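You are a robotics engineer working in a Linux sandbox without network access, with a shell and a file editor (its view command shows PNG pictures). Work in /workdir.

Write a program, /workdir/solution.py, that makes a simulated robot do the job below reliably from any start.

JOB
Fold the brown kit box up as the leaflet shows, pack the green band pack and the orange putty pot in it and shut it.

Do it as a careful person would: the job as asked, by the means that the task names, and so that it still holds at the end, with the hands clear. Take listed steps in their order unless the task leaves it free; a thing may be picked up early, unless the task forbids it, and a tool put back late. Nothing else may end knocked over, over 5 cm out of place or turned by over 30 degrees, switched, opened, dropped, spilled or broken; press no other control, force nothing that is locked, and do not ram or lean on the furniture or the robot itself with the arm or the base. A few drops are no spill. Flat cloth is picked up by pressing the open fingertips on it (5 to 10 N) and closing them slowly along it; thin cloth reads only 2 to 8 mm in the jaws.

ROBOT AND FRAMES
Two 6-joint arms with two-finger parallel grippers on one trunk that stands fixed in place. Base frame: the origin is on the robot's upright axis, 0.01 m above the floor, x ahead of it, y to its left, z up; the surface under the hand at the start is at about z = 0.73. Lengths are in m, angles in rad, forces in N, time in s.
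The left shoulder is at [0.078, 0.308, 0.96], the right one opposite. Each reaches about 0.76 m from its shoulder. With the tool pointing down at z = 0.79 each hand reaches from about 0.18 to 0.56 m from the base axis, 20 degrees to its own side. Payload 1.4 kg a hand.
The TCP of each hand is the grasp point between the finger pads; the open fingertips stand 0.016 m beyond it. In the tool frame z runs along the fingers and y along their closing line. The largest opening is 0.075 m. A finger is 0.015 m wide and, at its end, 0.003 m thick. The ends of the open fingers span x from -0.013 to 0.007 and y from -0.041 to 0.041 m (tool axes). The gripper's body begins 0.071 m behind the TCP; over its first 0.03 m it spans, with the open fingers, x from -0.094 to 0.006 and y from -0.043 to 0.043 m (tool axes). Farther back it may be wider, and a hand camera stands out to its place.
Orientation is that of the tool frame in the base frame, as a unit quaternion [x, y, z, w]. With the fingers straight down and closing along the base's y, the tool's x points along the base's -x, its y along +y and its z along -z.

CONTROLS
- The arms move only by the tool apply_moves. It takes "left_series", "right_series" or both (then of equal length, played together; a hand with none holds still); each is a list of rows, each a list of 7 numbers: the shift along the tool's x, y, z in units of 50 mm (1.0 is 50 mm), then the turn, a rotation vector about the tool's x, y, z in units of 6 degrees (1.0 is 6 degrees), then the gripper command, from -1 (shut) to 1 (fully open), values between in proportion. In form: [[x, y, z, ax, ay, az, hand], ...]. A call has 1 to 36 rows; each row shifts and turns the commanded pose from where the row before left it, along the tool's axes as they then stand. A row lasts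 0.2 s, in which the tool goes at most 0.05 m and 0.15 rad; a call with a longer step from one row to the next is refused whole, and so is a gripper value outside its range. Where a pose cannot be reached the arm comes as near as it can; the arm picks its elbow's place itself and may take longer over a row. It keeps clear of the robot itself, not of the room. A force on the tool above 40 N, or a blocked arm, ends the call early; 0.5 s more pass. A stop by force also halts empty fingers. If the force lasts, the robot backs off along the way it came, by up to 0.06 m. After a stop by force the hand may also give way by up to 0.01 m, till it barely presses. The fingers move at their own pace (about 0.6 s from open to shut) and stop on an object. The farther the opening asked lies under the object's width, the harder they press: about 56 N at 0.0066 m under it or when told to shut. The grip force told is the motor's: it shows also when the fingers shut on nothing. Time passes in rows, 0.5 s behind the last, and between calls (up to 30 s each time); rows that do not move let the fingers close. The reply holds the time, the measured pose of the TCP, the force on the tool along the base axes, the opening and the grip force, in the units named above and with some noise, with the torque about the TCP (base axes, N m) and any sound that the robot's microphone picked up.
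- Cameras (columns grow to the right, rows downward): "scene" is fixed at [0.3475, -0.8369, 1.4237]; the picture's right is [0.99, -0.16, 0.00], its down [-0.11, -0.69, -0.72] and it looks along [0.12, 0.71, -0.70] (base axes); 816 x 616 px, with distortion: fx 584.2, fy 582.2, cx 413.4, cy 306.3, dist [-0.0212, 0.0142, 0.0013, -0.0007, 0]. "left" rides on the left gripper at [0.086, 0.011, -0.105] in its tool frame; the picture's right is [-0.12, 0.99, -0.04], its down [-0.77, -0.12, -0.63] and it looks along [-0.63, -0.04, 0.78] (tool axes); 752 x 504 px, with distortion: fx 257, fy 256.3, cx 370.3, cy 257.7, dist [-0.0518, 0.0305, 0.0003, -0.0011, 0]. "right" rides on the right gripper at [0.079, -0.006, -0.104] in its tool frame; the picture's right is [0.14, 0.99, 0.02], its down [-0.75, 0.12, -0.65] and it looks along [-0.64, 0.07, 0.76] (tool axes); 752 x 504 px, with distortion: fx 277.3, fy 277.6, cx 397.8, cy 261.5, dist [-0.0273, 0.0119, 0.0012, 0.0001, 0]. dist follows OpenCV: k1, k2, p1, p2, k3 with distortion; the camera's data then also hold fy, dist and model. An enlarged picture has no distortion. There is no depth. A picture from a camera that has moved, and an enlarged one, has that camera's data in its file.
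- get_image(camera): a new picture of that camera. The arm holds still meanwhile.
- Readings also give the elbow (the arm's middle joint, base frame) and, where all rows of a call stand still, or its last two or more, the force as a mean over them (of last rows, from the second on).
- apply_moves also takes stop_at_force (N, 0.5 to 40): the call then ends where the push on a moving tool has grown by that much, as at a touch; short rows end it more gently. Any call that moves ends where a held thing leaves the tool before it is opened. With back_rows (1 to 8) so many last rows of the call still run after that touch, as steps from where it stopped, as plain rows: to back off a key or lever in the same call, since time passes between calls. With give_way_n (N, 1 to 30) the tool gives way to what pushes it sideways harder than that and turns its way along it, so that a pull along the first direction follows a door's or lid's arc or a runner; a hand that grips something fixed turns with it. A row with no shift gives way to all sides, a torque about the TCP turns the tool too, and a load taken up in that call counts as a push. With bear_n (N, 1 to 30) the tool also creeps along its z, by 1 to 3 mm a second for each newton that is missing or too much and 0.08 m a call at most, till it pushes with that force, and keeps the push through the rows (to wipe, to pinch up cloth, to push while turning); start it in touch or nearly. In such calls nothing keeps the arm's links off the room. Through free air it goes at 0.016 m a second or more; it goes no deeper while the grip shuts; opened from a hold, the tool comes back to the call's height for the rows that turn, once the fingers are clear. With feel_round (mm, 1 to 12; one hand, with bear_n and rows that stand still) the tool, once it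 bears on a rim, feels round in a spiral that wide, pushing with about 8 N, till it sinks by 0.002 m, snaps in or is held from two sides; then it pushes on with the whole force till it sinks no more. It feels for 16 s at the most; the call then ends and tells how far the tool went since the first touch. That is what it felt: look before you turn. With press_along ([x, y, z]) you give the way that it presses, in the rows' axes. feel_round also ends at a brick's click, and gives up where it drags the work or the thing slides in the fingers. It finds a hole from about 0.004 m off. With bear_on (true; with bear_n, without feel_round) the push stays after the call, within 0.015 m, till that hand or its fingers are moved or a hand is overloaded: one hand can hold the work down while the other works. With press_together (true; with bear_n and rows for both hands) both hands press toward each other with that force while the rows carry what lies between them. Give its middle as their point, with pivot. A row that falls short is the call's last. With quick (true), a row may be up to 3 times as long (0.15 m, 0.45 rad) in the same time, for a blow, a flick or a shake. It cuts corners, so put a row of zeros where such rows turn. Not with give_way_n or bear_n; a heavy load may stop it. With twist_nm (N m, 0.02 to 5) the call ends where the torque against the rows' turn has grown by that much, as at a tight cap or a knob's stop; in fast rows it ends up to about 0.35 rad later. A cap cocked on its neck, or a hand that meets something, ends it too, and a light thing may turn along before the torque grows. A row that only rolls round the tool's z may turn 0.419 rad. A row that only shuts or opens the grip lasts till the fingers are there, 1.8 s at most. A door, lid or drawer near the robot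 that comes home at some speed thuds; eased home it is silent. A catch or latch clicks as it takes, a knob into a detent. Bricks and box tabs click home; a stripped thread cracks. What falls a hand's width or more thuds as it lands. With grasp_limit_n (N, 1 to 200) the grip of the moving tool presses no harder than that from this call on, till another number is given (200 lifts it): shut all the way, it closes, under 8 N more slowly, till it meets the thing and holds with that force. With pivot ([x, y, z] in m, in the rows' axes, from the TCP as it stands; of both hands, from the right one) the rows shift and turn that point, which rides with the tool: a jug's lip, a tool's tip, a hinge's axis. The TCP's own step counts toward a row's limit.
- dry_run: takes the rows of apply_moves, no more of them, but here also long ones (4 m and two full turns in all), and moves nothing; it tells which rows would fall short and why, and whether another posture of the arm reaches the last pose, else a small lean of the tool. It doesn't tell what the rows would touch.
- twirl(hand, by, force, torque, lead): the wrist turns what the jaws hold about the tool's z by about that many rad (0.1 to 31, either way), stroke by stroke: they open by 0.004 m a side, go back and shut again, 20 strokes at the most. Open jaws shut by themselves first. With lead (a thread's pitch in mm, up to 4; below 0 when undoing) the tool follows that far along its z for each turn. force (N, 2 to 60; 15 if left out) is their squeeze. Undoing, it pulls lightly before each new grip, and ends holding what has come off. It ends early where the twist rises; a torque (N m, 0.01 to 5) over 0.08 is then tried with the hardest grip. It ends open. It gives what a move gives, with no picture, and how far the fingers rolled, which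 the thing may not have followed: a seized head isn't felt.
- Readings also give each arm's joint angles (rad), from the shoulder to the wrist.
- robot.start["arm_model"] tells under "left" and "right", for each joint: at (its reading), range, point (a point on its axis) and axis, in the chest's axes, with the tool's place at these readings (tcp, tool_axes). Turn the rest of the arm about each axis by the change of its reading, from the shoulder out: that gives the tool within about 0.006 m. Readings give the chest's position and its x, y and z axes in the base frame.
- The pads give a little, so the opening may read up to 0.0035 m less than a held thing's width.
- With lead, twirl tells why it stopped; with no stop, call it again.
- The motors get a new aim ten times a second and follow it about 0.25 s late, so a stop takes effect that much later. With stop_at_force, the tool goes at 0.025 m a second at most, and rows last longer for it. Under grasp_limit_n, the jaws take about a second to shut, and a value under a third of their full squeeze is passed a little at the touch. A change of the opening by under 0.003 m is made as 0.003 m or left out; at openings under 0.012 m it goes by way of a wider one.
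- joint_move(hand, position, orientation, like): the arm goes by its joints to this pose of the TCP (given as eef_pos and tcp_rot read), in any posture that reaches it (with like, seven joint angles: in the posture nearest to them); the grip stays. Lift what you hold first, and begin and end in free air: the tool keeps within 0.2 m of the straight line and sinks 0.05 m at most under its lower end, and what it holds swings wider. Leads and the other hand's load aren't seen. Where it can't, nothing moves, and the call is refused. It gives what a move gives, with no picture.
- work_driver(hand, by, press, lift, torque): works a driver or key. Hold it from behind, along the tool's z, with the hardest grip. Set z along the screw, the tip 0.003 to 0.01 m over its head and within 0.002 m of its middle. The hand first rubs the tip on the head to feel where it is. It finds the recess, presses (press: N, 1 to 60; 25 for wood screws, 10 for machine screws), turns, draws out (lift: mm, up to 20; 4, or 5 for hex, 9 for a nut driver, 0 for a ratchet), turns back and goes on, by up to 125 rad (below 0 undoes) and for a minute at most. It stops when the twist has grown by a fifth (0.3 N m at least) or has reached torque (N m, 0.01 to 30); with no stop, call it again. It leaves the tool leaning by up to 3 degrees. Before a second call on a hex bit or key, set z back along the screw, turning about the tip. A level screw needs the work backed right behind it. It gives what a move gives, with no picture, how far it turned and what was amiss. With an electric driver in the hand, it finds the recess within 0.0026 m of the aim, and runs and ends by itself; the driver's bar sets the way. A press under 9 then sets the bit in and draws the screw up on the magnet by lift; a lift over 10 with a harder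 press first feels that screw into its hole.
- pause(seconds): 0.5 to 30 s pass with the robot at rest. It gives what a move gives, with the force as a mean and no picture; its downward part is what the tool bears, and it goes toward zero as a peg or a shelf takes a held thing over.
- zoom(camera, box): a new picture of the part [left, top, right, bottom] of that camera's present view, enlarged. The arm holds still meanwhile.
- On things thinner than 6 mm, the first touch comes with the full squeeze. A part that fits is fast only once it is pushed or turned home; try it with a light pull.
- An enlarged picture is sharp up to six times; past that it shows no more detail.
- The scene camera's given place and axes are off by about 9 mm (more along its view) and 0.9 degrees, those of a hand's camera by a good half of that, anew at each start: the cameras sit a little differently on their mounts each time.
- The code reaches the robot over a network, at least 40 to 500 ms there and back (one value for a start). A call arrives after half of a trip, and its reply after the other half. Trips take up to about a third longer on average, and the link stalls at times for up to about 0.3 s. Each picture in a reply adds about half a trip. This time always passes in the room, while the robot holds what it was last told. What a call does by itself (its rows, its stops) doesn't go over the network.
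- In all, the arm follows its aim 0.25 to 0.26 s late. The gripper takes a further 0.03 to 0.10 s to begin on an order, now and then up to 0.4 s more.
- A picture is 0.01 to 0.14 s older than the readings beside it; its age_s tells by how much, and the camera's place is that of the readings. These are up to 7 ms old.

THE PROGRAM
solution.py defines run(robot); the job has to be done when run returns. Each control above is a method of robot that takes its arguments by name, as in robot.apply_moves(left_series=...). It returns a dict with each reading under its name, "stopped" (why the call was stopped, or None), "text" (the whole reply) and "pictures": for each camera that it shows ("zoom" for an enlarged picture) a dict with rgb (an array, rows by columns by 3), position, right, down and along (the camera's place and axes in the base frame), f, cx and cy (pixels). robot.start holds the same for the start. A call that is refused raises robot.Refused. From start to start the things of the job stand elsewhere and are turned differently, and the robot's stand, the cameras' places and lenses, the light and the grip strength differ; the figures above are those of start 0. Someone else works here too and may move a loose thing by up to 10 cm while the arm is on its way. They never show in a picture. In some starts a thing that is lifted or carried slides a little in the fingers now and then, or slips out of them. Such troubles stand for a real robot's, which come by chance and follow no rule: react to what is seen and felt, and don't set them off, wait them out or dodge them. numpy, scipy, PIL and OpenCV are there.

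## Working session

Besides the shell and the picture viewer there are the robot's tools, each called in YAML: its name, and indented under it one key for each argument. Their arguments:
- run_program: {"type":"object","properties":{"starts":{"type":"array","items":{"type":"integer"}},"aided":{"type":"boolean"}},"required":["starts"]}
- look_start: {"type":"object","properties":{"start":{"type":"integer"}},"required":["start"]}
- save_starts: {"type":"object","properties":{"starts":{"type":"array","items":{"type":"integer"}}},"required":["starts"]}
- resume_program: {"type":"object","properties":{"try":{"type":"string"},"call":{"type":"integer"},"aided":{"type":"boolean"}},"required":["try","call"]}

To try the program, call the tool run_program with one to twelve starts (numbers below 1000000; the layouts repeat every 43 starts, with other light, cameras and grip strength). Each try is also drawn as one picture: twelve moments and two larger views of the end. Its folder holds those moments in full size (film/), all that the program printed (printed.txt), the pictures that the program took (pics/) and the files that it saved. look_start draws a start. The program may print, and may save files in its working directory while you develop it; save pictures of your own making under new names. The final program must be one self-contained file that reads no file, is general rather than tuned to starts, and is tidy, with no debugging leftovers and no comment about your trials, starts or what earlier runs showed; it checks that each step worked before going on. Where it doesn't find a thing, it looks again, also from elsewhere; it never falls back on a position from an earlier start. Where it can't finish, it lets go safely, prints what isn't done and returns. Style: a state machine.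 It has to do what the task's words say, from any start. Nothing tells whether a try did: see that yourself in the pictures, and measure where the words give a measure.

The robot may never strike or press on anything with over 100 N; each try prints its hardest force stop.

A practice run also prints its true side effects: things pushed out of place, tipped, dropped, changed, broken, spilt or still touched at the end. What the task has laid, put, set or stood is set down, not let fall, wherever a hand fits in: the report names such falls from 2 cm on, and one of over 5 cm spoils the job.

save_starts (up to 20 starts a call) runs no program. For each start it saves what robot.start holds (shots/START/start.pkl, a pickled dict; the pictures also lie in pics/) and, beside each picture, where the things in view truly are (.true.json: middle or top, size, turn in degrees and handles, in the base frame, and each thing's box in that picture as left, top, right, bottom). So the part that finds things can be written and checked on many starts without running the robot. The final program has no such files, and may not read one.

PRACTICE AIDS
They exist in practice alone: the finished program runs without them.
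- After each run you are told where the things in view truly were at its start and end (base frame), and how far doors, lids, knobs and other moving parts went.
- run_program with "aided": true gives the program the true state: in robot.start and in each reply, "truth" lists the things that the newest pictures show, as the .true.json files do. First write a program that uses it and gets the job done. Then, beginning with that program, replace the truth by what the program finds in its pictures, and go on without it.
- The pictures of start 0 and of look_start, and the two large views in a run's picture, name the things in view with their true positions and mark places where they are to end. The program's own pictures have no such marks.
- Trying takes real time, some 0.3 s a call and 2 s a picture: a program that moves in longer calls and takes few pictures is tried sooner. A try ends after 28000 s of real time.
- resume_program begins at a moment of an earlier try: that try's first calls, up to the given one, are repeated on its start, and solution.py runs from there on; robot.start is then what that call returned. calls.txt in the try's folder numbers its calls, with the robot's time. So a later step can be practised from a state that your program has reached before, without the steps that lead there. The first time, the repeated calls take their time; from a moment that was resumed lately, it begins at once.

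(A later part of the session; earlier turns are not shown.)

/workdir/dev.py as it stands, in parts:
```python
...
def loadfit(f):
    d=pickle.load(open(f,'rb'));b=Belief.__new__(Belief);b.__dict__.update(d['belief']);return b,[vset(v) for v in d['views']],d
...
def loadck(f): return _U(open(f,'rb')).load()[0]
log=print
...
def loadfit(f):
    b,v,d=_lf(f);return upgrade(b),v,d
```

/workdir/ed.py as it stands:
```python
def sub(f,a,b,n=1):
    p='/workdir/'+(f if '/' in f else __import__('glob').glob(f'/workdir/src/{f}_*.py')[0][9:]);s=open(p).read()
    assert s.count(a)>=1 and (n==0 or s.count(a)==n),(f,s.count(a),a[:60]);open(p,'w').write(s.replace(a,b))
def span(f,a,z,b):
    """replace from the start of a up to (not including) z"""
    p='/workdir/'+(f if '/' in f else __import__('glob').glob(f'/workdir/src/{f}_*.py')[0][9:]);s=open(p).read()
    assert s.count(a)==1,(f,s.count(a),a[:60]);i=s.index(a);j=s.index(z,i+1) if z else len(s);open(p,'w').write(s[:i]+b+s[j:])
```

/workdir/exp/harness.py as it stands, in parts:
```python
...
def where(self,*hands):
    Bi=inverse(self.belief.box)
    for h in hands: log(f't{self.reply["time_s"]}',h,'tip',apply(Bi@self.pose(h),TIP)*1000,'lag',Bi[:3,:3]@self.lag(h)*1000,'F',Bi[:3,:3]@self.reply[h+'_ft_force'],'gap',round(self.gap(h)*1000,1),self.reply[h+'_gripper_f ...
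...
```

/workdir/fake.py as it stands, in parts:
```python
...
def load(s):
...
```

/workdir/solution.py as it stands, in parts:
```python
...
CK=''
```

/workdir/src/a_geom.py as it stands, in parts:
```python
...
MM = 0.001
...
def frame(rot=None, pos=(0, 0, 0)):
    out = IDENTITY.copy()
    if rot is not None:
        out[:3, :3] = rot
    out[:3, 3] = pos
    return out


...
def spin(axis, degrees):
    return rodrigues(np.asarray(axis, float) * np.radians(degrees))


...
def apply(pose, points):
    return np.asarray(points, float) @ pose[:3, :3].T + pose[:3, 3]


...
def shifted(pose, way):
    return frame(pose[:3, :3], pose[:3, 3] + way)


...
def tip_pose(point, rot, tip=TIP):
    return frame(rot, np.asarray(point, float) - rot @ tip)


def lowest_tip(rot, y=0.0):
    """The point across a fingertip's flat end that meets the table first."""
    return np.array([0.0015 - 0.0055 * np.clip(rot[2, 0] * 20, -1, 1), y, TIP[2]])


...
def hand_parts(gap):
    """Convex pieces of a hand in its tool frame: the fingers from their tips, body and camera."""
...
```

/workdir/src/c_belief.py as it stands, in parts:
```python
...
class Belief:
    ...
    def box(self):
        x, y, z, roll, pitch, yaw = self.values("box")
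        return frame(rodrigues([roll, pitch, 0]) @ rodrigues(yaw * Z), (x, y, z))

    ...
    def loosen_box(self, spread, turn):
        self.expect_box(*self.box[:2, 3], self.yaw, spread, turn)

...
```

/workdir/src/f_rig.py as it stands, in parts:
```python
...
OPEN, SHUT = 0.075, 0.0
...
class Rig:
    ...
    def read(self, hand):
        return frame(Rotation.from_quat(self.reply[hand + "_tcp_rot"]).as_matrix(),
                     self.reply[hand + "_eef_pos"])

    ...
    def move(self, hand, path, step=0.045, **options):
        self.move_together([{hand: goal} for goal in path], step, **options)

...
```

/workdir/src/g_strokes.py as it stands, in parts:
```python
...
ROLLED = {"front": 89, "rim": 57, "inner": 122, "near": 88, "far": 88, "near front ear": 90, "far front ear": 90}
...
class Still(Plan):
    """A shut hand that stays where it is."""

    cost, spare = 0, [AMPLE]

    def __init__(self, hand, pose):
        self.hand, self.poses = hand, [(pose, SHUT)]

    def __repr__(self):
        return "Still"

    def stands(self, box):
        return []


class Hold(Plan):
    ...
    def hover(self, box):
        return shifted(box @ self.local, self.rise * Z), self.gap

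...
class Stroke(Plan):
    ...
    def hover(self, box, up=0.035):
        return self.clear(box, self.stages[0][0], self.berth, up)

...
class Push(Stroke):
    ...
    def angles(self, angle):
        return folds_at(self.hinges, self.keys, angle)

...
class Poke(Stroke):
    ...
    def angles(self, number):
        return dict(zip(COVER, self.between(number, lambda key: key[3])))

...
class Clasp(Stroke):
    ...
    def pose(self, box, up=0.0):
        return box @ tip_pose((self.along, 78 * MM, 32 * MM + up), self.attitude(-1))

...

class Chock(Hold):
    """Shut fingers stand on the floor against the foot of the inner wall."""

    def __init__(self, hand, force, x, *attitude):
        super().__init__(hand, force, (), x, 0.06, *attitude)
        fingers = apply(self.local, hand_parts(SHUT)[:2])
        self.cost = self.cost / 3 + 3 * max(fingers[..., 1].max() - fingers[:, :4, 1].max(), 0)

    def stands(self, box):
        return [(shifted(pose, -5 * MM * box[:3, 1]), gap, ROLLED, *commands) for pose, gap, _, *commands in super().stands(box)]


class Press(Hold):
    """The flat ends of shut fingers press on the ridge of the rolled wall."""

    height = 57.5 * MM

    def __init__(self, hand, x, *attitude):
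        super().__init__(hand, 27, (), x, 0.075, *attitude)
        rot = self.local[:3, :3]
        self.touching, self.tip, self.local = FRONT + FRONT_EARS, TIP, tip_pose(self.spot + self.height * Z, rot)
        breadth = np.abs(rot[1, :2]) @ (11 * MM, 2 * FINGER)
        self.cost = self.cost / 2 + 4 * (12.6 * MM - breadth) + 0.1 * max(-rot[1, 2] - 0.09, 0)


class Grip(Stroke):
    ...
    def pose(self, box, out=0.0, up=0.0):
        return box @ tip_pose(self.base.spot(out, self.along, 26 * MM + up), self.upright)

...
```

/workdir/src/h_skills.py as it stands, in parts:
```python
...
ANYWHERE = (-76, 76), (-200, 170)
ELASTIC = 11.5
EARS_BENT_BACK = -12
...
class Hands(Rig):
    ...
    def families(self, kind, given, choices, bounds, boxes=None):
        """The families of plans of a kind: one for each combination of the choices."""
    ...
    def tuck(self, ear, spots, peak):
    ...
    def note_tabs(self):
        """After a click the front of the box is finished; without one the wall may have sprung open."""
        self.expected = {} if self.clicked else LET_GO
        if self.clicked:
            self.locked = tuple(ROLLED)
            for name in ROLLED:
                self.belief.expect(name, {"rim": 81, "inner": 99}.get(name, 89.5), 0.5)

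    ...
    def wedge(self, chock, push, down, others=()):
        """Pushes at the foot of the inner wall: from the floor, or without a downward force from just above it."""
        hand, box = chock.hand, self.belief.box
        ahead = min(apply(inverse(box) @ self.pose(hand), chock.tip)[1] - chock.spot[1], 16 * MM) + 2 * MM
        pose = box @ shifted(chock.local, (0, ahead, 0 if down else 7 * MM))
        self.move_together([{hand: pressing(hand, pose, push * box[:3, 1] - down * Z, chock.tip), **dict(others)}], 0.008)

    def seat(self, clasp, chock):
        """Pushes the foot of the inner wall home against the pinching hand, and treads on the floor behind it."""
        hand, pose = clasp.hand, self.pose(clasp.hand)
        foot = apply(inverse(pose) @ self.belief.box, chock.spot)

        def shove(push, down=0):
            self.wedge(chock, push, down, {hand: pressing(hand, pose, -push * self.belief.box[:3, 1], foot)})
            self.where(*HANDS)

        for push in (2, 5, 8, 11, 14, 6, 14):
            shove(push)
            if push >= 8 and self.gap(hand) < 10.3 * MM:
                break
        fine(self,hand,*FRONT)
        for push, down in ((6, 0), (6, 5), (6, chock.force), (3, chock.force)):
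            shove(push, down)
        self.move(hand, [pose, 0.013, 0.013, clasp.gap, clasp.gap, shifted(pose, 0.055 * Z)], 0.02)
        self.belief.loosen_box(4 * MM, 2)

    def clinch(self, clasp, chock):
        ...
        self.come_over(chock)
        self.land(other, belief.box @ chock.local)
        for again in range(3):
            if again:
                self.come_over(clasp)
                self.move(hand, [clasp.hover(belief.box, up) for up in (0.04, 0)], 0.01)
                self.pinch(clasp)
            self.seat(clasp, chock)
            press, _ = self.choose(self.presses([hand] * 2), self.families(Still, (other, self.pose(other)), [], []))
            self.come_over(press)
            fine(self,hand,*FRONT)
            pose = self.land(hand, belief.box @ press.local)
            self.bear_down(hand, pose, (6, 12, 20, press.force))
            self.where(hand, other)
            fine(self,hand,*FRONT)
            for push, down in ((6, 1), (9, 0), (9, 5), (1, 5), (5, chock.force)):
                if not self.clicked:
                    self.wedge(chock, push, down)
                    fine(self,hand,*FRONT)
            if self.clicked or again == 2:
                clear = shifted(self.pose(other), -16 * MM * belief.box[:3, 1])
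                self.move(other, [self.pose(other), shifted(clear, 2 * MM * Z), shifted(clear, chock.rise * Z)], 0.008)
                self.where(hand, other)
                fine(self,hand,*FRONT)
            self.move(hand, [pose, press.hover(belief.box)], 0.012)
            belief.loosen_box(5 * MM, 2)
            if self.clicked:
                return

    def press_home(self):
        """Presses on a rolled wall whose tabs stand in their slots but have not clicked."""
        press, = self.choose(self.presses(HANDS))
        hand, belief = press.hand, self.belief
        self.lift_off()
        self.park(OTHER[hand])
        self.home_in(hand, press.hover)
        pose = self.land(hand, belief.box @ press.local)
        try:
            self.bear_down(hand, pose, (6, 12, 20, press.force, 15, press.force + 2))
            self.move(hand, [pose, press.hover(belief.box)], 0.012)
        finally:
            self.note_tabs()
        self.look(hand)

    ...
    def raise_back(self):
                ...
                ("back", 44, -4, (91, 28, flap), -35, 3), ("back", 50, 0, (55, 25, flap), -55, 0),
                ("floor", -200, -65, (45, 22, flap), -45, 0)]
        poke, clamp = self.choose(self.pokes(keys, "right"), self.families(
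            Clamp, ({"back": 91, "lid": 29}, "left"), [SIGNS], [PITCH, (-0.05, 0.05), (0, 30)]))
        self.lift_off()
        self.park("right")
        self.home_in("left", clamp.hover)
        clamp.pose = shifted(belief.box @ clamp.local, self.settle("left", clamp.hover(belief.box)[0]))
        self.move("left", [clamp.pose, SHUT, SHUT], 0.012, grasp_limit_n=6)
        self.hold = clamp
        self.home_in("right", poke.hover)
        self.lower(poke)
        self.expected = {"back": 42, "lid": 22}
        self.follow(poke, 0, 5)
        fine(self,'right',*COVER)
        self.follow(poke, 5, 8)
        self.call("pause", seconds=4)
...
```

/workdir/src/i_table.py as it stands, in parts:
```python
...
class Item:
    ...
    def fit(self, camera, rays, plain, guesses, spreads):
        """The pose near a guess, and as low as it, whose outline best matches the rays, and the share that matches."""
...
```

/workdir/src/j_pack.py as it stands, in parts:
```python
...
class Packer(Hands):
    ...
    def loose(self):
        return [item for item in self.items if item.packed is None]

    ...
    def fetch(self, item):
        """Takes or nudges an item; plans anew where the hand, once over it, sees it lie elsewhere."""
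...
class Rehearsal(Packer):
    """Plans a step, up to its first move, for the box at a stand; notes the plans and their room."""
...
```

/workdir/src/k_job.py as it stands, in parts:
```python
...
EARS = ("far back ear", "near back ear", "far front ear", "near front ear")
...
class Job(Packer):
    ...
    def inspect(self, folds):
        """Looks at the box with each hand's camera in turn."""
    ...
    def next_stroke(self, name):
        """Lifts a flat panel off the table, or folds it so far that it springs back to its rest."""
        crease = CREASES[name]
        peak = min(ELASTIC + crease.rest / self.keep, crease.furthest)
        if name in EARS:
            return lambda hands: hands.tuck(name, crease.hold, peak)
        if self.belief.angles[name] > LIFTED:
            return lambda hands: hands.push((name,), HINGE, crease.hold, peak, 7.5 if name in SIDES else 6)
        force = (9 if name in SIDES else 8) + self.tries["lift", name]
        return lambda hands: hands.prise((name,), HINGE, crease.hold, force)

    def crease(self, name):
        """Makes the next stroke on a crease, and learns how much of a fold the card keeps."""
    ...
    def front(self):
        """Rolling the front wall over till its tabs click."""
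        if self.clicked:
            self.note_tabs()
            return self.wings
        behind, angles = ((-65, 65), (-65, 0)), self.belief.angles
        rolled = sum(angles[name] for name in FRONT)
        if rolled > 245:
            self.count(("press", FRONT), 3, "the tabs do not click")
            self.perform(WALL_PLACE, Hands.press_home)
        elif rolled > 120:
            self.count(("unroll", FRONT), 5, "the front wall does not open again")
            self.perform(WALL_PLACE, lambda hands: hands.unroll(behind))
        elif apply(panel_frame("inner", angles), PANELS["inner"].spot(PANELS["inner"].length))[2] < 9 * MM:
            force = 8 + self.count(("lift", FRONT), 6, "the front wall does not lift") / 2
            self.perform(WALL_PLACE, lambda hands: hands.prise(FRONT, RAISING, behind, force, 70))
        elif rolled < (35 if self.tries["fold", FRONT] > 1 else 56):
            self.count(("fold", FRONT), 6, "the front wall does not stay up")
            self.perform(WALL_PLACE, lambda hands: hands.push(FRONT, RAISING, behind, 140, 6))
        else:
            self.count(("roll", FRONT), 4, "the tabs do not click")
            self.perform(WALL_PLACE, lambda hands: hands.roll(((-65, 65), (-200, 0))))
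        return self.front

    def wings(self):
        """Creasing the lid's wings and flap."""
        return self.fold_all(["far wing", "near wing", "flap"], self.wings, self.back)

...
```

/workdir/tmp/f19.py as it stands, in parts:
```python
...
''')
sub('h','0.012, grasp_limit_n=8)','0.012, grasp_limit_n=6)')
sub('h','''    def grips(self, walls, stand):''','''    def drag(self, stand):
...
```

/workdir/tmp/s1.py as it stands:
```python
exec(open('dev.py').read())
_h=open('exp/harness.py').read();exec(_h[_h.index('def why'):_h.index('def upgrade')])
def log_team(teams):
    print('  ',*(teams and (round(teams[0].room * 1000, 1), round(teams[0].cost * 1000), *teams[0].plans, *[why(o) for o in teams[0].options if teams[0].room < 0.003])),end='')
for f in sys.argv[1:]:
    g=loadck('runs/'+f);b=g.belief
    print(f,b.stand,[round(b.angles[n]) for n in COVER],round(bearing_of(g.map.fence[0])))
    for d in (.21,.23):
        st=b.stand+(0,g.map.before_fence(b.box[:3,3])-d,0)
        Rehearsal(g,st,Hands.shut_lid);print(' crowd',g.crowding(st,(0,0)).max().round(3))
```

```bash
cd /workdir && grep -h "Chock" runs/093_start*/log.txt | sed -E 's/ +/ /g' | cut -c1-170 | head -14; n=$(grep -m1 -n "Chock" runs/093_start95/log.txt | cut -d: -f1); awk -v n=$n 'NR>=n+22 && NR<=n+75' runs/093_start95/log.txt | sed -E 's/ +/ /g' | cut -c1-150
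```

```text
#31 t76.8 left tip [-65.7 44.5 -7.2] lag [ 45.3 -57.4 34.4] F [-0.1 -1.6 22.5] gap 0.0 41.0 tilt [-6.7 14.9]
#33 fit r 0.84 [ 397. -197.] 1 d [-6. -3. 2.] -1 
#39 t89.8 right tip [119. 42.8 3.1] lag [-1. 0.5 5.6] F [-7.3 -0.6 6.8] gap 65.8 0.0 tilt [ 6.9 -12.9]
#39 felt 0.1
#44 t95.8 right tip [102.8 40.6 1.3] lag [72. 12. -3.5] F [8.6 1.7 3.2] gap 67.3 6.2 tilt [ 7.6 -12.2]
#47 t103.4 right tip [37.4 32.7 41.3] lag [3.1 0.4 1. ] F [ 0.1 -0.9 0.8] gap 66.1 0.1 tilt [ 19.2 -10.2]
#50 fit r 0.84 [ 398. -197.] 0 d [-5. -3. 2.] -1 far=12~5/13
#50 CK sides t107
#50 stand [ 398. -197. 0.] 9.4 24
#50 planned Push right far at1 f1 p24 g55 Hold left [-65. 37.] lean [-8. 16.] x [1. 0.2]
#52 fit r 0.89 [ 398. -197.] 0 d [-5. -3. 2.] -1 
#55 lowered 0
#56 t119.4 right tip [82.9 5.6 42.5] lag [21.2 -0.7 -2.6] F [ 9.1 -0.8 0.5] gap 55.4 2.7 tilt [ 7.6 -24.2]
#57 drive 76 82 3.4 2
#58 drive 98 102 2.8 2
#59 drive 118 122 2.4 2
#60 drive 138 136 2.0 1
#61 drive 152 141 2.2 3
#62 drive 153 143 3.3 3
#63 drive 153 143 4.3 3
#64 drive 153 146 5.3 3
#65 drive 153 147 6.0 3
#66 drive 153 148 6.6 2
#67 drive 153 148 7.1 2
#68 drive 153 149 7.6 2
#69 drive 153 150 8.0 2
#70 drive 153 151 8.2 2
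#71 t139.5 right tip [30.4 5.5 24.9] lag [29.2 15. 13.6] F [5.7 1. 8.7] gap 55.4 2.7 tilt [ 6.3 -24. ]
#74 fit r 0.81 [ 403. -194.] 1 d [ 1. -0. 4.] 0 far=95/86 ffe=-5/-10 fbe=-5/-10
#74 CK sides t143
#74 CK uncover t143
#74 draw [ 402.5 -134.1 531.5] 11.10234274445832 [0. 0. 0. 0. 0.]
#74 draw [ 418.1 -136. 531.5] 10.735415053746703 [0. 0. 0. 0. 0.]
#74 draw [ 387. -136.3 531.5] 11.195544586597887 [0. 0. 0. 0. 0.]
#74 draw [ 372.6 -142.4 531.5] 11.35063898976785 [0. 0. 0. 0. 0.]
#74 roomiest 11.8 27 Hold right [ 2. -314.] lean [-2. 15.] x [-0.3 -0.9] Grip left far at-55 f1 p-45 g0
#78 fit l 0.68 [ 401. -194.] 0 d [-1. -1. 4.] -1 far=94/86 ffe=-4/-10 fbe=-5/-10
#79 t167.2 left tip [93.1 55.3 28.2] lag [1.6 0.6 2.2] F [ 1.2 -0.7 1.3] gap 2.3 29.8 tilt [-0.5 40.8]
#81 fit r 0.67 [ 401. -196.] 1 d [-8. -2. 3.] 0 fbe=-5/-10
#84 t176.1 right tip [ -2.1 -318.5 5.9] lag [-5. 0.3 4.3] F [-3.1 4.9 15.4] gap 60.0 0.1 tilt [-0.5 14.9]
#85 t182.1 right tip [ -4.8 -353.7 3.9] lag [ 1.2 -16.9 15.6] F [-1.1 3.5 21.7] gap 8.4 29.4 tilt [-0.1 13.9]
#86 A flap=-2
#87 t185.8 left tip [87.5 85.6 40.2] lag [ -6.3 -30.4 12.1] F [ 3.7 -22.1 -4.4] gap 3.8 33.9 tilt [ 1.5 44.9]
#87 t185.8 right tip [ -0.2 -341.1 0.9] lag [ 5.7 -4.1 12.7] F [ 0.3 9.4 28.5] gap 7.0 38.0 tilt [-1.1 10.6]
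#89 A flap=-0
#92 fit ls 0.80 [ 403. -161.] -0 d [-3. -5. 2.] 0 far=92/86 fbe=-6/-10
#93 roomiest 48.4 5 Peer
#95 covered 0
#95 CK sides t206
#95 stand [ 403. -161. -0.] 9.4 0
#95 planned Prise right near at-5 f-1 p-13 g59 Hold left [23. 20.] lean [-6. 28.] x [-0.8 0.5]
#99 fit l 0.71 [ 402. -161.] -0 d [-4. -5. 3.] 0 far=92/86 fbe=-6/-10
#106 t228.1 left tip [27.3 16.7 0.9] lag [0. 2.2 5. ] F [0.2 2.3 6.5] gap 0.0 37.8 tilt [-6.1 27.5]
#106 felt 2.5
```

```bash
cd /workdir && grep -h "Clasp" runs/093_start*/log.txt | sed -E 's/ +/ /g' | cut -c1-170 | head -14; n=$(grep -m1 -n "Clasp" runs/093_start95/log.txt | cut -d: -f1); awk -v n=$n 'NR>=n+22 && NR<=n+65' runs/093_start95/log.txt | sed -E 's/ +/ /g' | cut -c1-150
```

```text
#476 planned Clasp left inner at25 f1 p-17 g30 Hold right [-25. 60.] lean [-26. -36.] x [-0.9 0.4]
#550 planned Clasp left inner at23 f1 p-16 g30 Hold right [-34. 60.] lean [-15. -40.] x [-0.9 0.3]
#578 planned Clasp left inner at25 f1 p-15 g30 Hold right [-9. 60.] lean [-28. -34.] x [-0.8 0.6]
#608 planned Clasp left inner at25 f1 p-15 g30 Hold right [-13. 60.] lean [-27. -35.] x [-0.8 0.6]
#370 planned Clasp left inner at25 f1 p-6 g30 Hold right [-32. 60.] lean [-23. -37.] x [-0.9 0.3]
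#333 planned Clasp left inner at13 f1 p-13 g30 Hold right [-52. 60.] lean [-13. -40.] x [-1. 0.2]
#351 planned Clasp left inner at23 f1 p-20 g30 Hold right [-48. 60.] lean [-15. -40.] x [-1. 0.2]
#376 planned Clasp left inner at17 f1 p-20 g30 Hold right [-36. 60.] lean [-23. -39.] x [-0.9 0.3]
#333 planned Clasp left inner at5 f1 p-4 g30 Hold right [-30. 60.] lean [-26. -37.] x [-0.9 0.4]
#447 planned Clasp left inner at25 f1 p10 g30 Hold right [-17. 60.] lean [-11. -32.] x [-0.8 0.6]
#412 planned Clasp left inner at8 f1 p-13 g30 Hold right [-47. 60.] lean [-16. -40.] x [-1. 0.2]
#293 planned Clasp left inner at16 f1 p1 g30 Hold right [-31. 60.] lean [-23. -36.] x [-0.9 0.4]
#306 planned Clasp left inner at15 f1 p7 g30 Hold right [-25. 60.] lean [-23. -31.] x [-0.9 0.4]
#292 planned Clasp left inner at25 f1 p9 g30 Hold right [-16. 60.] lean [-24. -27.] x [-0.8 0.5]
#359 drive 213 209 4.4 3
#360 drive 221 218 4.7 4
#361 drive 230 227 4.7 4
#362 drive 239 232 4.7 4
#363 drive 244 237 5.9 4
#364 drive 249 246 7.1 4
#365 A front=89 rim=97 inner=62 near=90 far=90 nfe=90 ffe=90
#367 t728.8 left tip [ 0.1 69.7 33.5] lag [ 7.8 -8.6 1.4] F [-5.8 5.4 -0.9] gap 17.4 29.3 tilt [-9.7 3.1]
#368 A front=89 rim=94 inner=68 near=90 far=90 nfe=90 ffe=90
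#371 fit r 0.66 [ 399. -156.] -1 d [-4. -3. -1.] -2 tilt2 rim=57/92 inner=122/69
#374 t738.7 right tip [-34.7 60.5 6.2] lag [1.4 0.6 4.9] F [-1.7 -4.8 9.1] gap 0.0 40.2 tilt [-19.6 -40.1]
#375 t740.2 left tip [-6.4 77.1 33.6] lag [-4. 13.2 -0.8] F [ 6.2 -3.2 2.6] gap 15.7 29.6 tilt [-8.5 1.5]
#375 t740.2 right tip [-34.6 61.3 8.1] lag [ 3.7 -4.7 -5.2] F [ 3.3 -2.4 -5.5] gap 0.0 40.4 tilt [-19.8 -39.3]
#376 t742.0 left tip [-5.4 73.8 35.3] lag [-8.9 32.3 -3.3] F [-7.7 14.3 -0.6] gap 13.9 30.0 tilt [-8.6 2.3]
#376 t742.0 right tip [-34.3 62.8 9.8] lag [ 5.7 -9.1 -9.4] F [ 1.1 -5.7 0.3] gap 0.0 41.1 tilt [-19.8 -39.5]
#377 t743.8 left tip [-6.5 67.8 34.5] lag [-15.4 48.2 -10.6] F [4.8 2.7 2.1] gap 9.0 25.9 tilt [-8.3 4. ]
#377 t743.8 right tip [-36.1 64.8 10. ] lag [ 5.7 -13.5 -15.2] F [-0.7 -8.6 -1.2] gap 0.0 40.5 tilt [-19.3 -39.7]
#378 A front=90 rim=70 inner=110
#379 t745.2 left tip [-6.5 70.3 34.6] lag [-11.9 36.2 -6. ] F [-8.5 14.2 0.6] gap 9.0 31.0 tilt [-8.2 3.1]
#379 t745.2 right tip [-35.9 67. 10.1] lag [ 4.5 -10.2 -11.2] F [ 1.3 -8.4 -0.4] gap 0.0 40.5 tilt [-19.5 -39.7]
#380 t746.5 left tip [-5.1 72.8 32. ] lag [-10.5 38.8 -8.6] F [-5.4 11.6 -5.8] gap 9.0 31.0 tilt [-8.5 2.3]
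#380 t746.5 right tip [-35.1 69.1 5. ] lag [ 9.4 -1.4 5.1] F [ 1.8 -8.8 8.3] gap 0.0 40.8 tilt [-19.5 -39.8]
#381 t748.1 left tip [-4.8 73.3 31.5] lag [-10.2 39.3 -9.1] F [ 2.7 3.8 -5.2] gap 8.7 30.1 tilt [-8.8 2.2]
#381 t748.1 right tip [-36.1 67.7 0.3] lag [20.9 15.8 27.7] F [ 2.8 -8.5 18.4] gap 0.0 40.6 tilt [-19.6 -38.9]
#382 t749.4 left tip [-5. 74.9 31.1] lag [-4.6 18.5 -4.6] F [10.1 -5.1 -1.8] gap 9.0 31.0 tilt [-8.8 2.2]
#382 t749.4 right tip [-36.6 66.6 -0.3] lag [20.3 22.5 32.4] F [ 0.7 -4.7 14.5] gap 0.0 40.2 tilt [-19.5 -38.7]
#383 roomiest 10.8 7 Hold left [-49. 75.] lean [-10. 5.] x [-0.6 -0.8] Still
#385 fit l 0.79 [ 397. -157.] 0 d [-2. -8. 2.] -1 rim=57/71 inner=122/109
#386 A front=90 rim=71 inner=109
#392 t762.8 left tip [-49.2 75.4 55.2] lag [-0.7 2.7 4. ] F [0.1 2. 6.8] gap 0.0 41.1 tilt [-10.4 4.6]
#393 TEXT None ['heard: click, click']
#393 t765.7 left tip [-53.2 83.6 43.1] lag [ 25.4 -49.2 24.4] F [ 2.6 -3.1 29.8] gap 0.0 40.8 tilt [-9.6 3. ]
#393 t765.7 right tip [-33.5 68. -1.5] lag [20.6 21.9 31.3] F [ 0.8 -2.3 16.3] gap 0.0 40.8 tilt [-20.3 -38. ]
#394 A front=90 rim=82 inner=98
#395 t769.3 left tip [-56.8 76.9 41.6] lag [ 21.9 -56. 22.8] F [ 0.6 -7.2 24.3] gap 0.0 40.6 tilt [-8.9 4.4]
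#395 t769.3 right tip [-37.4 39.8 8.9] lag [ -3.4 -11.5 -20.2] F [ 3.8 10.9 -22.9] gap 0.0 41.7 tilt [-20.2 -33.7]
#396 A front=90 rim=89 inner=92
#399 fit lr 0.69 [ 400. -157.] -9 d [ 21. 17. -16.] 1 tilt8 rim=81/89 inner=99/92
#399 CK front t772
#399 CK wings t772
#399 stand [370. -1. -0.] 9.9 0
#399 roomiest 17.6 1 Grip right near at-0 f1 p0 g0
#404 fit r 0.55 [ 391. -108.] -2 d [-11. -4. 2.] -1 front=90/53 rim=81/51 inner=99/65 back=-0/4 nfe=89/85 ffe=90/85
#407 fit r 0.48 [ 391. -108.] -2 d [-11. -4. 2.] -1 front=90/53 rim=81/51 inner=99/65 back=-0/4 nfe=89/85 ffe=90/85
```

```bash
cd /workdir && cat dev.py | head -50; cat tmp/tr.py; ls runs | sed -E 's/_start.*//' | uniq -c | tail -12; df -h /workdir | tail -1
```

```text
import glob,pickle,sys,json,time,os
for f in sorted(glob.glob('/workdir/src/[a-z]_*.py')): exec(compile(open(f).read(),f,'exec'))
np.set_printoptions(precision=2,suppress=True,linewidth=200)
def dbg(view,scale=1):
    im=view.rgb[...,::-1].copy();sk,miss,top,met=view.debug
    for p,f,m in zip(sk.pixels,sk.free,met):
        cv2.circle(im,tuple(int(round(x*16)) for x in p),20,((0,255,0) if f else (255,255,0)) if m else ((0,0,255) if f else (255,0,255)),-1,cv2.LINE_AA,4)
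    return im
def tile(ims,cols=3,w=600,out='/workdir/tmp/m.png'):
    h=max(int(i.shape[0]*w/i.shape[1]) for i in ims);rows=(len(ims)+cols-1)//cols;M=np.zeros((rows*h,cols*w,3),'u1')
    for k,i in enumerate(ims):
        i=cv2.resize(i,(w,int(i.shape[0]*w/i.shape[1])),interpolation=cv2.INTER_AREA);M[k//cols*h:k//cols*h+i.shape[0],k%cols*w:k%cols*w+w]=i
    cv2.imwrite(out,M)
def vset(d):
    v=View.__new__(View);d=dict(d);v.rgb=cv2.imdecode(d.pop('jpg'),1);v.hidden=cv2.imdecode(d.pop('hid'),0);v.__dict__.update(d);v.smooth=cv2.GaussianBlur(v.rgb.astype(np.float32),(0,0),0.8)+8;return v
def loadfit(f):
    d=pickle.load(open(f,'rb'));b=Belief.__new__(Belief);b.__dict__.update(d['belief']);return b,[vset(v) for v in d['views']],d
class _U(pickle.Unpickler):
    def persistent_load(s,p): return None if p[0]=='robot' else vset(p[1]) if p[0]=='view' else globals()[p[1]]
def loadck(f): return _U(open(f,'rb')).load()[0]
log=print
_h=open('/workdir/exp/harness.py').read();exec(_h[_h.index('def upgrade'):_h.index('_restore=')])
_lf=loadfit
def loadfit(f):
    b,v,d=_lf(f);return upgrade(b),v,d
import sys,glob,pickle,re
exec(open('/workdir/dev.py').read())
run=sys.argv[1];a,b=map(int,sys.argv[2:4]);names=sys.argv[4:]
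out=[]
for f in sorted(glob.glob(f'/workdir/runs/{run}/fit*.pkl'),key=lambda s:int(re.findall(r'fit(\d+)',s)[0])):
    n=int(re.findall(r'fit(\d+)',f)[0])
    if a<=n<=b:
        T=pickle.load(open(f,'rb'))['truth']
        out.append(f"{n}:"+'/'.join(f"{T[k]['now']:.0f}" if k in T else '-' for k in names))
print(' '.join(out))
      1 082
      7 083
      1 084
      6 085
      1 086
     12 087
      1 088
     12 089
     12 090
     12 091
      3 092
     12 093
/dev/vda        252G   15G   67G  18% /
```

```bash
cd /workdir && cat > tmp/e9.py <<'E'
import sys,glob,pickle,re
exec(open('/workdir/dev.py').read())
for d in sorted(glob.glob('runs/09[013]_*')):
    L=open(d+'/log.txt').read();out=[]
    for st in ('wings','back','pack'):
        m=re.search(r'#(\d+) CK '+st,L)
        if not m: continue
        n=int(m[1]);fs=sorted(int(re.findall(r'fit(\d+)',f)[0]) for f in glob.glob(d+'/fit*.pkl'))
        t={};A=None
        for k in [k for k in fs if k<=n][-3:]:
            b,v,D=loadfit(f'{d}/fit{k:03d}.pkl');t.update(D['truth']);A=b.angles
        out.append(st+' '+' '.join(f"{A[e]:.0f}/{t[e]['now']:.0f}" if e in t else '-' for e in ('near back ear','far back ear')))
    print(d[5:],' | '.join(out))
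E
python3 tmp/e9.py
```

```text
090_start10 wings 91/92 96/96 | back 91/92 96/96 | pack - -
090_start15 wings 96/96 90/91 | back 95/96 91/91 | pack 96/96 93/91
090_start18 wings 93/95 93/94 | back 94/95 93/94 | pack 94/95 94/94
090_start43 wings 91/91 94/96 | back 91/91 96/95 | pack 91/91 95/95
090_start46 wings 92/92 92/93 | back 93/92 95/93 | pack 93/92 93/93
090_start48 
090_start52 
090_start54 wings 93/95 91/92 | back 94/95 92/92 | pack 93/95 92/92
090_start56 wings 93/93 95/95 | back 92/93 96/95 | pack 93/93 95/95
090_start57 wings 93/93 92/93 | back 91/93 93/93 | pack 92/93 92/93
090_start59 wings 92/93 93/91 | back 93/93 92/91 | pack 93/93 91/91
090_start8 wings 91/92 93/94 | back 92/91 93/94 | pack - 95/94
091_start20 wings 96/97 96/96 | back 77/78 98/96 | pack 79/88 96/96
091_start21 wings 96/100 100/99 | back 100/100 101/99 | pack 99/100 99/99
091_start22 wings 98/98 93/93 | back 98/98 95/93 | pack 97/98 93/93
091_start23 wings 89/89 95/95 | back 87/88 95/95 | pack 89/89 94/95
091_start24 wings 93/94 94/95 | back 93/94 94/95 | pack 94/94 95/95
091_start25 
091_start26 wings 93/93 94/94 | back 94/93 95/94 | pack 93/95 95/95
091_start27 wings 95/95 95/95 | back 95/94 97/95 | pack 94/95 98/96
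091_start28 wings 97/98 95/95 | back 95/97 95/95 | pack - -
091_start29 wings 92/92 95/96 | back 91/92 97/96 | pack 92/92 95/96
091_start30 wings 89/89 95/95 | back 88/89 95/95 | pack 90/90 -
091_start52 wings 90/91 94/92
093_start111 wings 86/87 96/96 | back 86/86 95/96 | pack 87/87 -
093_start44 wings 91/94 91/92 | back 93/94 92/92 | pack 93/94 92/92
093_start45 wings 91/93 94/94 | back 92/93 94/94 | pack 93/93 94/94
093_start47 wings 95/95 95/94 | back 93/95 95/94 | pack 94/95 94/94
093_start49 wings 93/75 94/95 | back 85/76 97/95
093_start50 wings 94/94 97/97
093_start53 wings 96/95 93/92 | back 95/95 91/92 | pack 95/95 93/92
093_start55 wings 94/93 93/94 | back 92/92 94/94 | pack 92/92 94/94
093_start60 wings 94/94 92/93 | back 93/94 95/93 | pack 93/94 93/93
093_start62 wings 97/98 89/90 | back 96/98 90/90 | pack 98/97 90/90
093_start63 wings 95/95 92/93 | back 95/95 94/93 | pack 96/95 94/93
093_start95 wings 95/97 95/96 | back 98/96 95/95
```

```bash
cd /workdir && mkdir -p old/src093 && cp src/*.py old/src093/ && cat > tmp/f20.py <<'E'
from ed import *
span('g','class Chock(Hold):','class Press(Hold):','''class Chock(Hold):
    """Of two parted fingers the lower one stands on the floor, clear of its slots; the upper one meets the inner wall."""

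    gap = 13 * MM

    def __init__(self, hand, force, x, *attitude):
        super().__init__(hand, force, (), x, 0.05, *attitude)
        rot = self.local[:3, :3]
        upward = np.sign(rot[2, 1])
        self.tip = lowest_tip(rot, -upward * self.gap / 2)
        self.local = tip_pose(self.spot + self.height * Z, rot, self.tip)
        fingers = apply(self.local, hand_parts(self.gap)[:2])
        self.cost = self.cost / 3 + 3 * max(fingers[..., 1].max() - fingers[:, :4, 1].max(), 0)
        self.cost += 0.1 * np.maximum((0.68, 0.5) - upward * rot[1:, 1], 0).sum()

    def stands(self, box):
        return [(shifted(pose, -5 * MM * box[:3, 1]), gap, ROLLED, *commands) for pose, gap, _, *commands in super().stands(box)]


''')
sub('g','''    """A shut hand that stays where it is."""''','''    """A hand that stays where it is."""''')
sub('g','''    def __init__(self, hand, pose):
        self.hand, self.poses = hand, [(pose, SHUT)]''','''    def __init__(self, hand, pose, gap):
        self.hand, self.poses = hand, [(pose, gap)]''')
sub('h','self.families(Still, (other, self.pose(other)), [], [])','self.families(Still, (other, self.pose(other), chock.gap), [], [])')
span('h','            if self.clicked or again == 2:','    def press_home','''            self.move(hand, [pose, press.hover(belief.box)], 0.012)
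            belief.loosen_box(5 * MM, 2)
            if self.clicked:
                break
        clear = shifted(self.pose(other), -8 * MM * belief.box[:3, 1])
        self.move(other, [self.pose(other), shifted(clear, 8 * MM * Z), shifted(clear, chock.rise * Z)], 0.008)
        self.where(other)

''')
sub('h','0 if down else 7 * MM','0 if down else 6 * MM')
sub('h','for push in (2, 5, 8, 11, 14, 6, 14):','for push in (2, 5, 9, 12, 15, 6, 15):')
sub('h','if push >= 8 and','if push > 8 and')
sub('h','0.012, grasp_limit_n=6)','0.012, grasp_limit_n=8)')
sub('h','ELASTIC = 11.5','BEHIND_WALL = (-65, 65), (-200, 40)\nELASTIC = 11.5')
sub('k','hands.tuck(name, crease.hold, peak)','hands.tuck(name, BEHIND_WALL if self.clicked else crease.hold, peak)')
sub('k','''            self.note_tabs()
            return self.wings''','''            self.note_tabs()
            return self.back_ears''')
sub('k','''    def wings(self):''','''    def back_ears(self):
        """Turning in a back ear that has been pushed out again."""
        self.inspect({})
        for ear in EARS[:2]:
            if self.belief.angles[ear] < 85 and self.tries["fold", ear] < 4:
                with contextlib.suppress(NoRoom):
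                    self.crease(ear)
        return self.wings

    def wings(self):''')
E
PYTHONPATH=. python3 tmp/f20.py; ./S 093 | grep '^55'; grep -E "item|CK|TROUBLE|stand|Take|Put" runs/093_start55/log.txt | tail -32 | sed -E 's/ +/ /g' | cut -c1-140
```

```text
55 sides@19 ears@139 front@237 wings@366 back@593 pack@652 [#721 hands have no room for next step] [#732 hands have no room for next step] [#742 hands have no room for next step] [#753 hands have no room for next step] [#764 hands have no room for next step] [#775 hands have no room for next step] [#786 hands have no room for next step] [#796 hands have no room for next step] [#807 hands have no room for next step] Not done: packing the band pack and the putty pot, and all that follows it (the hands have no room for the next step).
#786 item orang 1.0 [704. 1. 754.] 0 [701. 10. 769.] 167.0 0
#786 stand [403. 3. 3.] -5.9 0
#786 stand [399. 2. 3.] -6.1 1
#786 stand [406. -97. 3.] -5.5 1
#786 stand [394. 63. 3.] -6.0 2
#786 stand [ 411. -167. 3.] -6.1 2
#786 stand [406. -97. 28.] -6.1 1
#786 stand [ 411. -167. -22.] -6.2 2
#786 stand [ 414. -226. 3.] -5.4 2
#786 TROUBLE the hands have no room for the next step
#793 item orang 1.0 [713. 1. 755.] 0
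#796 item orang 1.0 [705. 0. 754.] 0 [701. 10. 769.] 167.0 0
#796 stand [403. 2. 3.] -5.2 0
#796 stand [399. 2. 3.] -4.8 1
#796 stand [406. -97. 3.] -5.5 1
#796 stand [394. 63. 3.] -5.2 2
#796 stand [ 411. -167. 3.] -5.4 2
#796 stand [406. -97. 28.] -4.9 1
#796 stand [ 411. -167. -22.] -5.2 2
#796 stand [ 414. -226. 3.] -6.1 2
#796 TROUBLE the hands have no room for the next step
#803 item orang 1.0 [714. -2. 755.] 0
#807 item orang 1.0 [704. -0. 754.] 0 [701. 10. 769.] 167.0 0
#807 stand [402. 3. 3.] -5.3 0
#807 stand [399. 2. 3.] -5.6 1
#807 stand [406. -97. 3.] -6.0 1
#807 stand [394. 63. 3.] -5.1 2
#807 stand [ 411. -167. 3.] -5.6 2
#807 stand [406. -97. 28.] -5.5 1
#807 stand [ 411. -167. -22.] -5.6 2
#807 stand [ 414. -226. 3.] -5.9 2
#807 TROUBLE the hands have no room for the next step
```

```bash
cd /workdir && grep -E "item orang" runs/093_start55/log.txt | sed -E 's/ +/ /g' | cut -c1-80 | head -8; for d in runs/0[89]*_start12; do echo $d; grep -E "item orang|Take.*orang|Put" $d/log.txt | sed -E 's/ +/ /g' | cut -c1-110 | tail -5; done; ls runs/093_start55/ck7*; cat > tmp/s4.py <<'E'
exec(open('tmp/s1.py').read().split('for f in sys')[0])
g=loadck(sorted(glob.glob('runs/093_start55/ck*.pkl'))[-1]);b=g.belief
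print({k:(np.round(v[:,:2].min(0),2),np.round(v.max(0),3)) for k,v in g.obstacles.items()})
it=g.loose[0];print(it.name,it.pose[:3,3])
for k in range(2):
    Rehearsal(g,b.stand,lambda h:h.fetch(it));print()
E
python3 tmp/s4.py; for s in $(seq 0 42); do python3 - <<E
import json,glob
f=glob.glob('/workdir/shots/$s/*scene.true.json')+glob.glob('/workdir/shots/$s/pics/*scene.true.json')
if f:
    T=json.load(open(f[0]));T=T if isinstance(T,list) else T.get('things',T)
    print($s,*[(t['name'][:5],[round(v*1000) for v in t['centre'][:2]]) for t in T if t['name'][:5] in('green','orang')],end='; ')
E
done
```

```text
#19 item orang 1.0 [706. 9. 753.] 0 [701. 10. 769.] 167.0 0
#237 item orang 1.0 [720. 3. 752.] 0
#655 item orang 1.0 [700. 3. 754.] 0 [701. 10. 769.] 167.0 0
#657 item orang 1.0 [703. 2. 754.] 0 [701. 10. 769.] 167.0 0
#681 item orang 1.0 [699. 4. 754.] 0 [701. 10. 769.] 167.0 0
#683 item orang 0.97 [700. 2. 754.] 0 [701. 10. 769.] 167.0 0
#686 item orang 1.0 [715. -4. 756.] 0 [701. 10. 769.] 167.0 0
#689 item orang 1.0 [703. 3. 754.] 0 [701. 10. 769.] 167.0 0
runs/081_start12
#627 roomiest 6.0 14 Put left -31,-2 y-4 l35 r0 [39. 69.2 6. ]
#634 item orang 0.92 [381. -3. 750.] 0 [371. 5. 761.] -152.0 0
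#636 planned Put right 44,12 y89 l19 r-1 [21.3 6.2 -3.7]
#656 planned Put left 43,6 y-79 l20 r0 [ 7.9 13.8 -3. ]
#668 roomiest -3.3 23 Put left 43,5 y-78 l22 r-0 [ 7.8 16.7 -3.3] ['0:-0 p3-far']
runs/089_start12
#707 planned Take left orang e-25 s0 t-3 l54 r4 a-9 g75
#707 planned Put left -30,-4 y-3 l35 r0 [39.7 65.2 11.7]
#709 item orang 0.94 [701. 0. 755.] 0 [700. 10. 768.] 168.0 0
#720 roomiest 11.9 11 Put left -30,-3 y-1 l35 r-0 [39.2 67.7 11.9]
#727 item orang 0.92 [390. 4. 749.] 0 [379. 9. 761.] -161.0 0
runs/093_start55/ck711.pkl
{('flat', 3): (array([ 0.64, -0.05]), array([0.76, 0.18, 0.76])), ('cloth', 4): (array([ 0.41, -0.61]), array([ 0.66, -0.42,  0.82])), ('border', 0.125): (array([-1.06,  0.11]), array([0.99, 1.21, 0.87])), ('border', 0): (array([-0.77, -1.05]), array([0.37, 1.02, 0.75])), 'orange putty pot': (array([ 0.67, -0.03]), array([0.73, 0.04, 0.78]))}
green band pack [0.56 0.11 0.74]
   7.1 11 Take left green e0 s0 t1 l0 r-5 a-11 g68   7.7 3 Put left 32,8 y-89 l1 r1 [45.24 13.48  8.27]
   7.7 11 Take left green e0 s0 t0 l1 r-5 a-11 g68   7.9 3 Put left -30,7 y-96 l4 r-1 [42.09 12.87  8.3 ]
0 ('green', [556, 26]) ('orang', [591, -101]); 1 ('green', [562, 32]) ('orang', [577, -98]) ('green', [238, 288]); 2 ('green', [610, 29]) ('orang', [621, -87]); 3 ('green', [636, 85]) ('orang', [671, -5]) ('green', [315, 321]); 4 ('green', [607, 10]) ('orang', [640, -81]) ('green', [242, 222]); 5 ('green', [614, 173]) ('orang', [596, 72]); 6 ('green', [682, 9]) ('orang', [656, -105]) ('green', [293, 270]); 7 ('green', [514, 27]) ('orang', [531, -71]) ('green', [202, 326]); 8 ('green', [519, -16]) ('orang', [520, -129]) ('green', [206, 247]) ('green', [433, 221]); 9 ('green', [657, 11]) ('orang', [635, -112]) ('green', [303, 276]); 10 ('green', [686, -3]) ('orang',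 [675, -120]) ('green', [321, 252]); 11 ('green', [606, 36]) ('orang', [574, -80]); 12 ('green', [686, 110]) ('orang', [701, 10]) ('green', [340, 338]); 13 ('green', [637, 40]) ('orang', [635, -67]) ('green', [258, 308]); 14 ('green', [550, -56]) ('orang', [532, -176]) ('green', [234, 227]); 15 ('green', [640, 66]) ('orang', [646, -69]) ('green', [302, 305]); 16 ('green', [536, 25]) ('orang', [528, -76]) ('green', [202, 321]); 17 ('green', [578, 37]) ('orang', [548, -53]); 18 ('green', [558, 99]) ('orang', [540, -30]) ('green', [223, 323]); 19 ('green', [555, 123]) ('orang', [537, 20]); 
```

```bash
cd /workdir && ls runs/093_start55/ck6* ; cat > tmp/s4.py <<'E'
exec(open('tmp/s1.py').read().split('for f in sys')[0])
g=loadck('runs/093_start55/ck711.pkl');b=g.belief
it=g.loose[0];print(it.name,it.pose[:3,3])
for dx,dy in ((0,0),(0.01,0),(0.02,0),(-0.02,0),(0.0,-0.02)):
  p=it.pose.copy();it.pose=shifted(p,(dx,dy,0));print(dx,dy)
  Rehearsal(g,b.stand,lambda h:h.fetch(it));print();it.pose=p
E
python3 tmp/s4.py; sed -n '/def sweep/,/^class Team/p' src/e_room.py
```

```text
runs/093_start55/ck631.pkl
runs/093_start55/ck652.pkl
runs/093_start55/ck679.pkl
green band pack [0.56 0.11 0.74]
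0 0
   7.1 11 Take left green e0 s0 t1 l0 r-5 a-11 g68   7.7 3 Put left 32,8 y-89 l1 r1 [45.24 13.48  8.27]
0.01 0
   7.2 14 Take left green e0 s0 t0 l1 r-7 a-10 g68   7.9 3 Put left -30,7 y-95 l3 r-1 [42.47 13.03  8.32]
0.02 0
   6.8 19 Take left green e0 s0 t-0 l3 r-10 a-8 g68   8.0 3 Put left 31,8 y-86 l4 r0 [43.76 12.62  7.97]
-0.02 0
   7.3 40 Take left green e0 s-40 t1 l-0 r-9 a-11 g69   8.1 3 Put left 31,8 y-86 l2 r0 [43.18 12.72  8.16]   5.8 12 Nudge left v5 t31 l15
0.0 -0.02
   7.6 9 Take left green e0 s0 t-1 l1 r-5 a0 g68   6.7 4 Put left -32,8 y-94 l4 r-1 [40.56 11.84  6.69]
    def sweep(self, corners):
        """The poses along straight lines in joint space."""
        for a, b in zip(corners, corners[1:]):
            count = int(np.abs((b - a) * [3, 3, 2, 1.5, 1.5, 1]).max() / 0.13) + 1
            for share in np.arange(1, count + 1) / count:
                yield forward(self.hand, a + (b - a) * share)

    def route(self, start, goal, gap):
        """Poses that lead through free air from start to goal."""
        def joints(pose):
            return solve_joints(self.hand, pose)[0]

        ends = joints(start), joints(goal)
        if self.room(goal, gap) < 3 * TIGHT:
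            raise Trouble("the %s hand's way is barred" % self.hand)
        ends_room = [min(self.room(pose, gap), 10 * MM) - 3 * MM for pose in (start, goal)]

        def shortfall(pose):
            return min(10 * MM, *(room + 0.1 * np.linalg.norm(pose[:3, 3] - end[:3, 3])
                                  for room, end in zip(ends_room, (start, goal)))) - self.room(pose, gap)

        def detours():
            yield []
            for height in (0.03, 0.06, 0.1, 0.15):
                over = [joints(shifted(pose, height * Z)) for pose in (start, goal)]
                yield from (over[:1], over[1:], over)
            for way, height in itertools.product(ASIDE, (0.02, 0.06, 0.12)):
                out, back = ([joints(shifted(pose, way + up * Z)) for up in (0, height)] for pose in (start, goal))
                yield from (back[::-1], out, out + back[::-1])
            for spread in np.linspace(0.1, 0.6, 400):
                share = CHANCE.random()
                yield [end + (PARKED[self.hand] - end) * share * CHANCE.random(6) + CHANCE.normal(0, spread / 2, 6)
                       for end in ends]

        for detour in detours():
            corners = [ends[0], *detour, ends[1]]
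            if all(shortfall(pose) <= 0 for pose in self.sweep(corners)):
                return list(self.sweep(corners))[:-1] + [goal]
        raise Trouble("the %s arm finds no free way" % self.hand)


PARKED = {"left": np.array([0.7, -0.05, 0.2, 1.2, 0.0, 0.0]),
          "right": np.array([-0.7, -0.05, 0.2, 1.2, 0.0, 0.0])}


class Option:
    """One way to use a hand: a plan that is made from numbers between bounds, and the room that it has.

    The plan's stands are the space, pose, opening and folds at which it needs room, and any command
    that goes beyond the pose.
    """

    def __init__(self, family, shares):
        make, bounds, stands = self.family = family
        self.shares = np.clip(shares, 0, 1)
        self.plan = make(*(low + share * (high - low) for (low, high), share in zip(bounds, self.shares)))
        self.poses, rooms = list(self.plan.poses), [self.plan.spare]
        for space, pose, gap, angles, *commands in stands(self.plan):
            rooms.append(space.rooms(pose, gap, angles))
            for command in commands:
                strain = np.linalg.norm((command - pose)[:3, 3])
                rooms.append(np.append(space.reach(command)[1] + 4 * MM, (MOST_STRAIN - strain) / 3))
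            self.poses += [(p, round(gap, 3)) for p in (pose, *commands)]
        self.rooms = np.concatenate(rooms)

    def extents(self):
        parts = np.concatenate([arm_parts(self.plan.hand, *pose) for pose in self.poses])
        low, high = extents(parts, DIRECTIONS.T.astype(np.float32))
        padding = np.tile(PADDING.astype(np.float32), len(self.poses))[:, None]
        return low - padding, high + padding


class Team:
```

```bash
cd /workdir && awk -F'[# ]' '$2>=652 && $2<=721' runs/093_start55/log.txt | grep -E "item|CK|TROUBLE|stand|Take|Put|Nudge" | sed -E 's/ +/ /g' | cut -c1-90 | tail -42 | head -34; cat > tmp/s4.py <<'E'
exec(open('tmp/s1.py').read().split('for f in sys')[0])
g=loadck('runs/093_start55/ck711.pkl');b=g.belief
g.taken=None;g.items[0].packed=frame(spin(Z,-89),(0.032,0.008,0.0015))
it=g.loose[0];print(it.name,it.pose[:3,3])
for dx,dy in ((0,0),(0.01,0),(0.02,0),(-0.02,0)):
  p=it.pose.copy();it.pose=shifted(p,(dx,dy,0));print(dx,dy)
  Rehearsal(g,b.stand,lambda h:h.fetch(it));print();it.pose=p
E
python3 tmp/s4.py
```

```text
#652 CK back t1427
#652 CK pack t1427
#655 item orang 1.0 [700. 3. 754.] 0 [701. 10. 769.] 167.0 0
#655 item green 1.0 [683. 104. 754.] 88 [686. 110. 766.] -92.0 0
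#657 item green 1.0 [685. 104. 754.] 87 [686. 110. 766.] -92.0 0
#657 item orang 1.0 [703. 2. 754.] 0 [701. 10. 769.] 167.0 0
#657 stand [396. 10. 3.] -1.5 3
#657 stand [399. 2. 3.] 1.4 1
#657 stand [406. -97. 3.] 1.9 1
#666 planned Take left green e0 s130 t-7 l25 r-10 a-2 g72
#666 planned Put left 32,5 y-75 l25 r-0 [26.7 15.9 8.6]
#666 planned Nudge left v11 t19 l52
#670 item green 1.0 [684. 104. 753.] 87 [686. 110. 766.] -92.0 0
#679 CK pack t1522
#681 item orang 1.0 [699. 4. 754.] 0 [701. 10. 769.] 167.0 0
#683 item orang 0.97 [700. 2. 754.] 0 [701. 10. 769.] 167.0 0
#686 item orang 1.0 [715. -4. 756.] 0 [701. 10. 769.] 167.0 0
#686 item green 1.0 [571. 103. 746.] 90 [561. 114. 756.] -88.0 0
#689 item orang 1.0 [703. 3. 754.] 0 [701. 10. 769.] 167.0 0
#689 stand [399. 2. 3.] 7.6 1
#698 planned Take left green e0 s0 t1 l1 r-6 a-7 g69
#698 planned Put left 31,8 y-86 l3 r1 [42.9 13. 8. ]
#703 item green 1.0 [564. 107. 744.] 91 [561. 114. 756.] -88.0 0
#711 CK pack t1633
#711 roomiest 7.3 3 Put left -31,8 y-94 l3 r-0 [43.4 12.6 7.9]
#719 item green 0.97 [371. 15. 748.] 89 [367. 23. 759.] 89.0 0
#721 item orang 1.0 [702. 1. 754.] 0 [701. 10. 769.] 167.0 0
#721 stand [402. 4. 4.] -5.3 0
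#721 stand [399. 2. 3.] -5.0 1
#721 stand [406. -97. 3.] -5.2 1
#721 stand [394. 63. 3.] -4.8 2
#721 stand [ 411. -167. 3.] -4.2 2
#721 stand [406. -97. 28.] -3.8 1
#721 stand [ 411. -167. -22.] -4.6 2
orange putty pot [0.7  0.   0.75]
0 0
   -5.3 58 Take left orang e-25 s0 t5 l55 r-6 a-9 g75 ['0:-5 table']   9.8 12 Put left -31,-3 y-0 l35 r-0 [38.34 67.61  9.85]
0.01 0
   -7.4 114 Take left orang e-24 s0 t11 l55 r-10 a-9 g75 ['0:-5 table', '1:-7 q[-24.  77. -58.  16.   3. -14.]']   10.6 12 Put left -32,-5 y-3 l35 r0 [36.59 63.48 10.85]
0.02 0
  
-0.02 0
   3.4 29 Take left orang e-25 s0 t2 l51 r-1 a-7 g75   10.4 8 Put left -31,-5 y-3 l35 r-0 [37.46 63.13 10.43]
```

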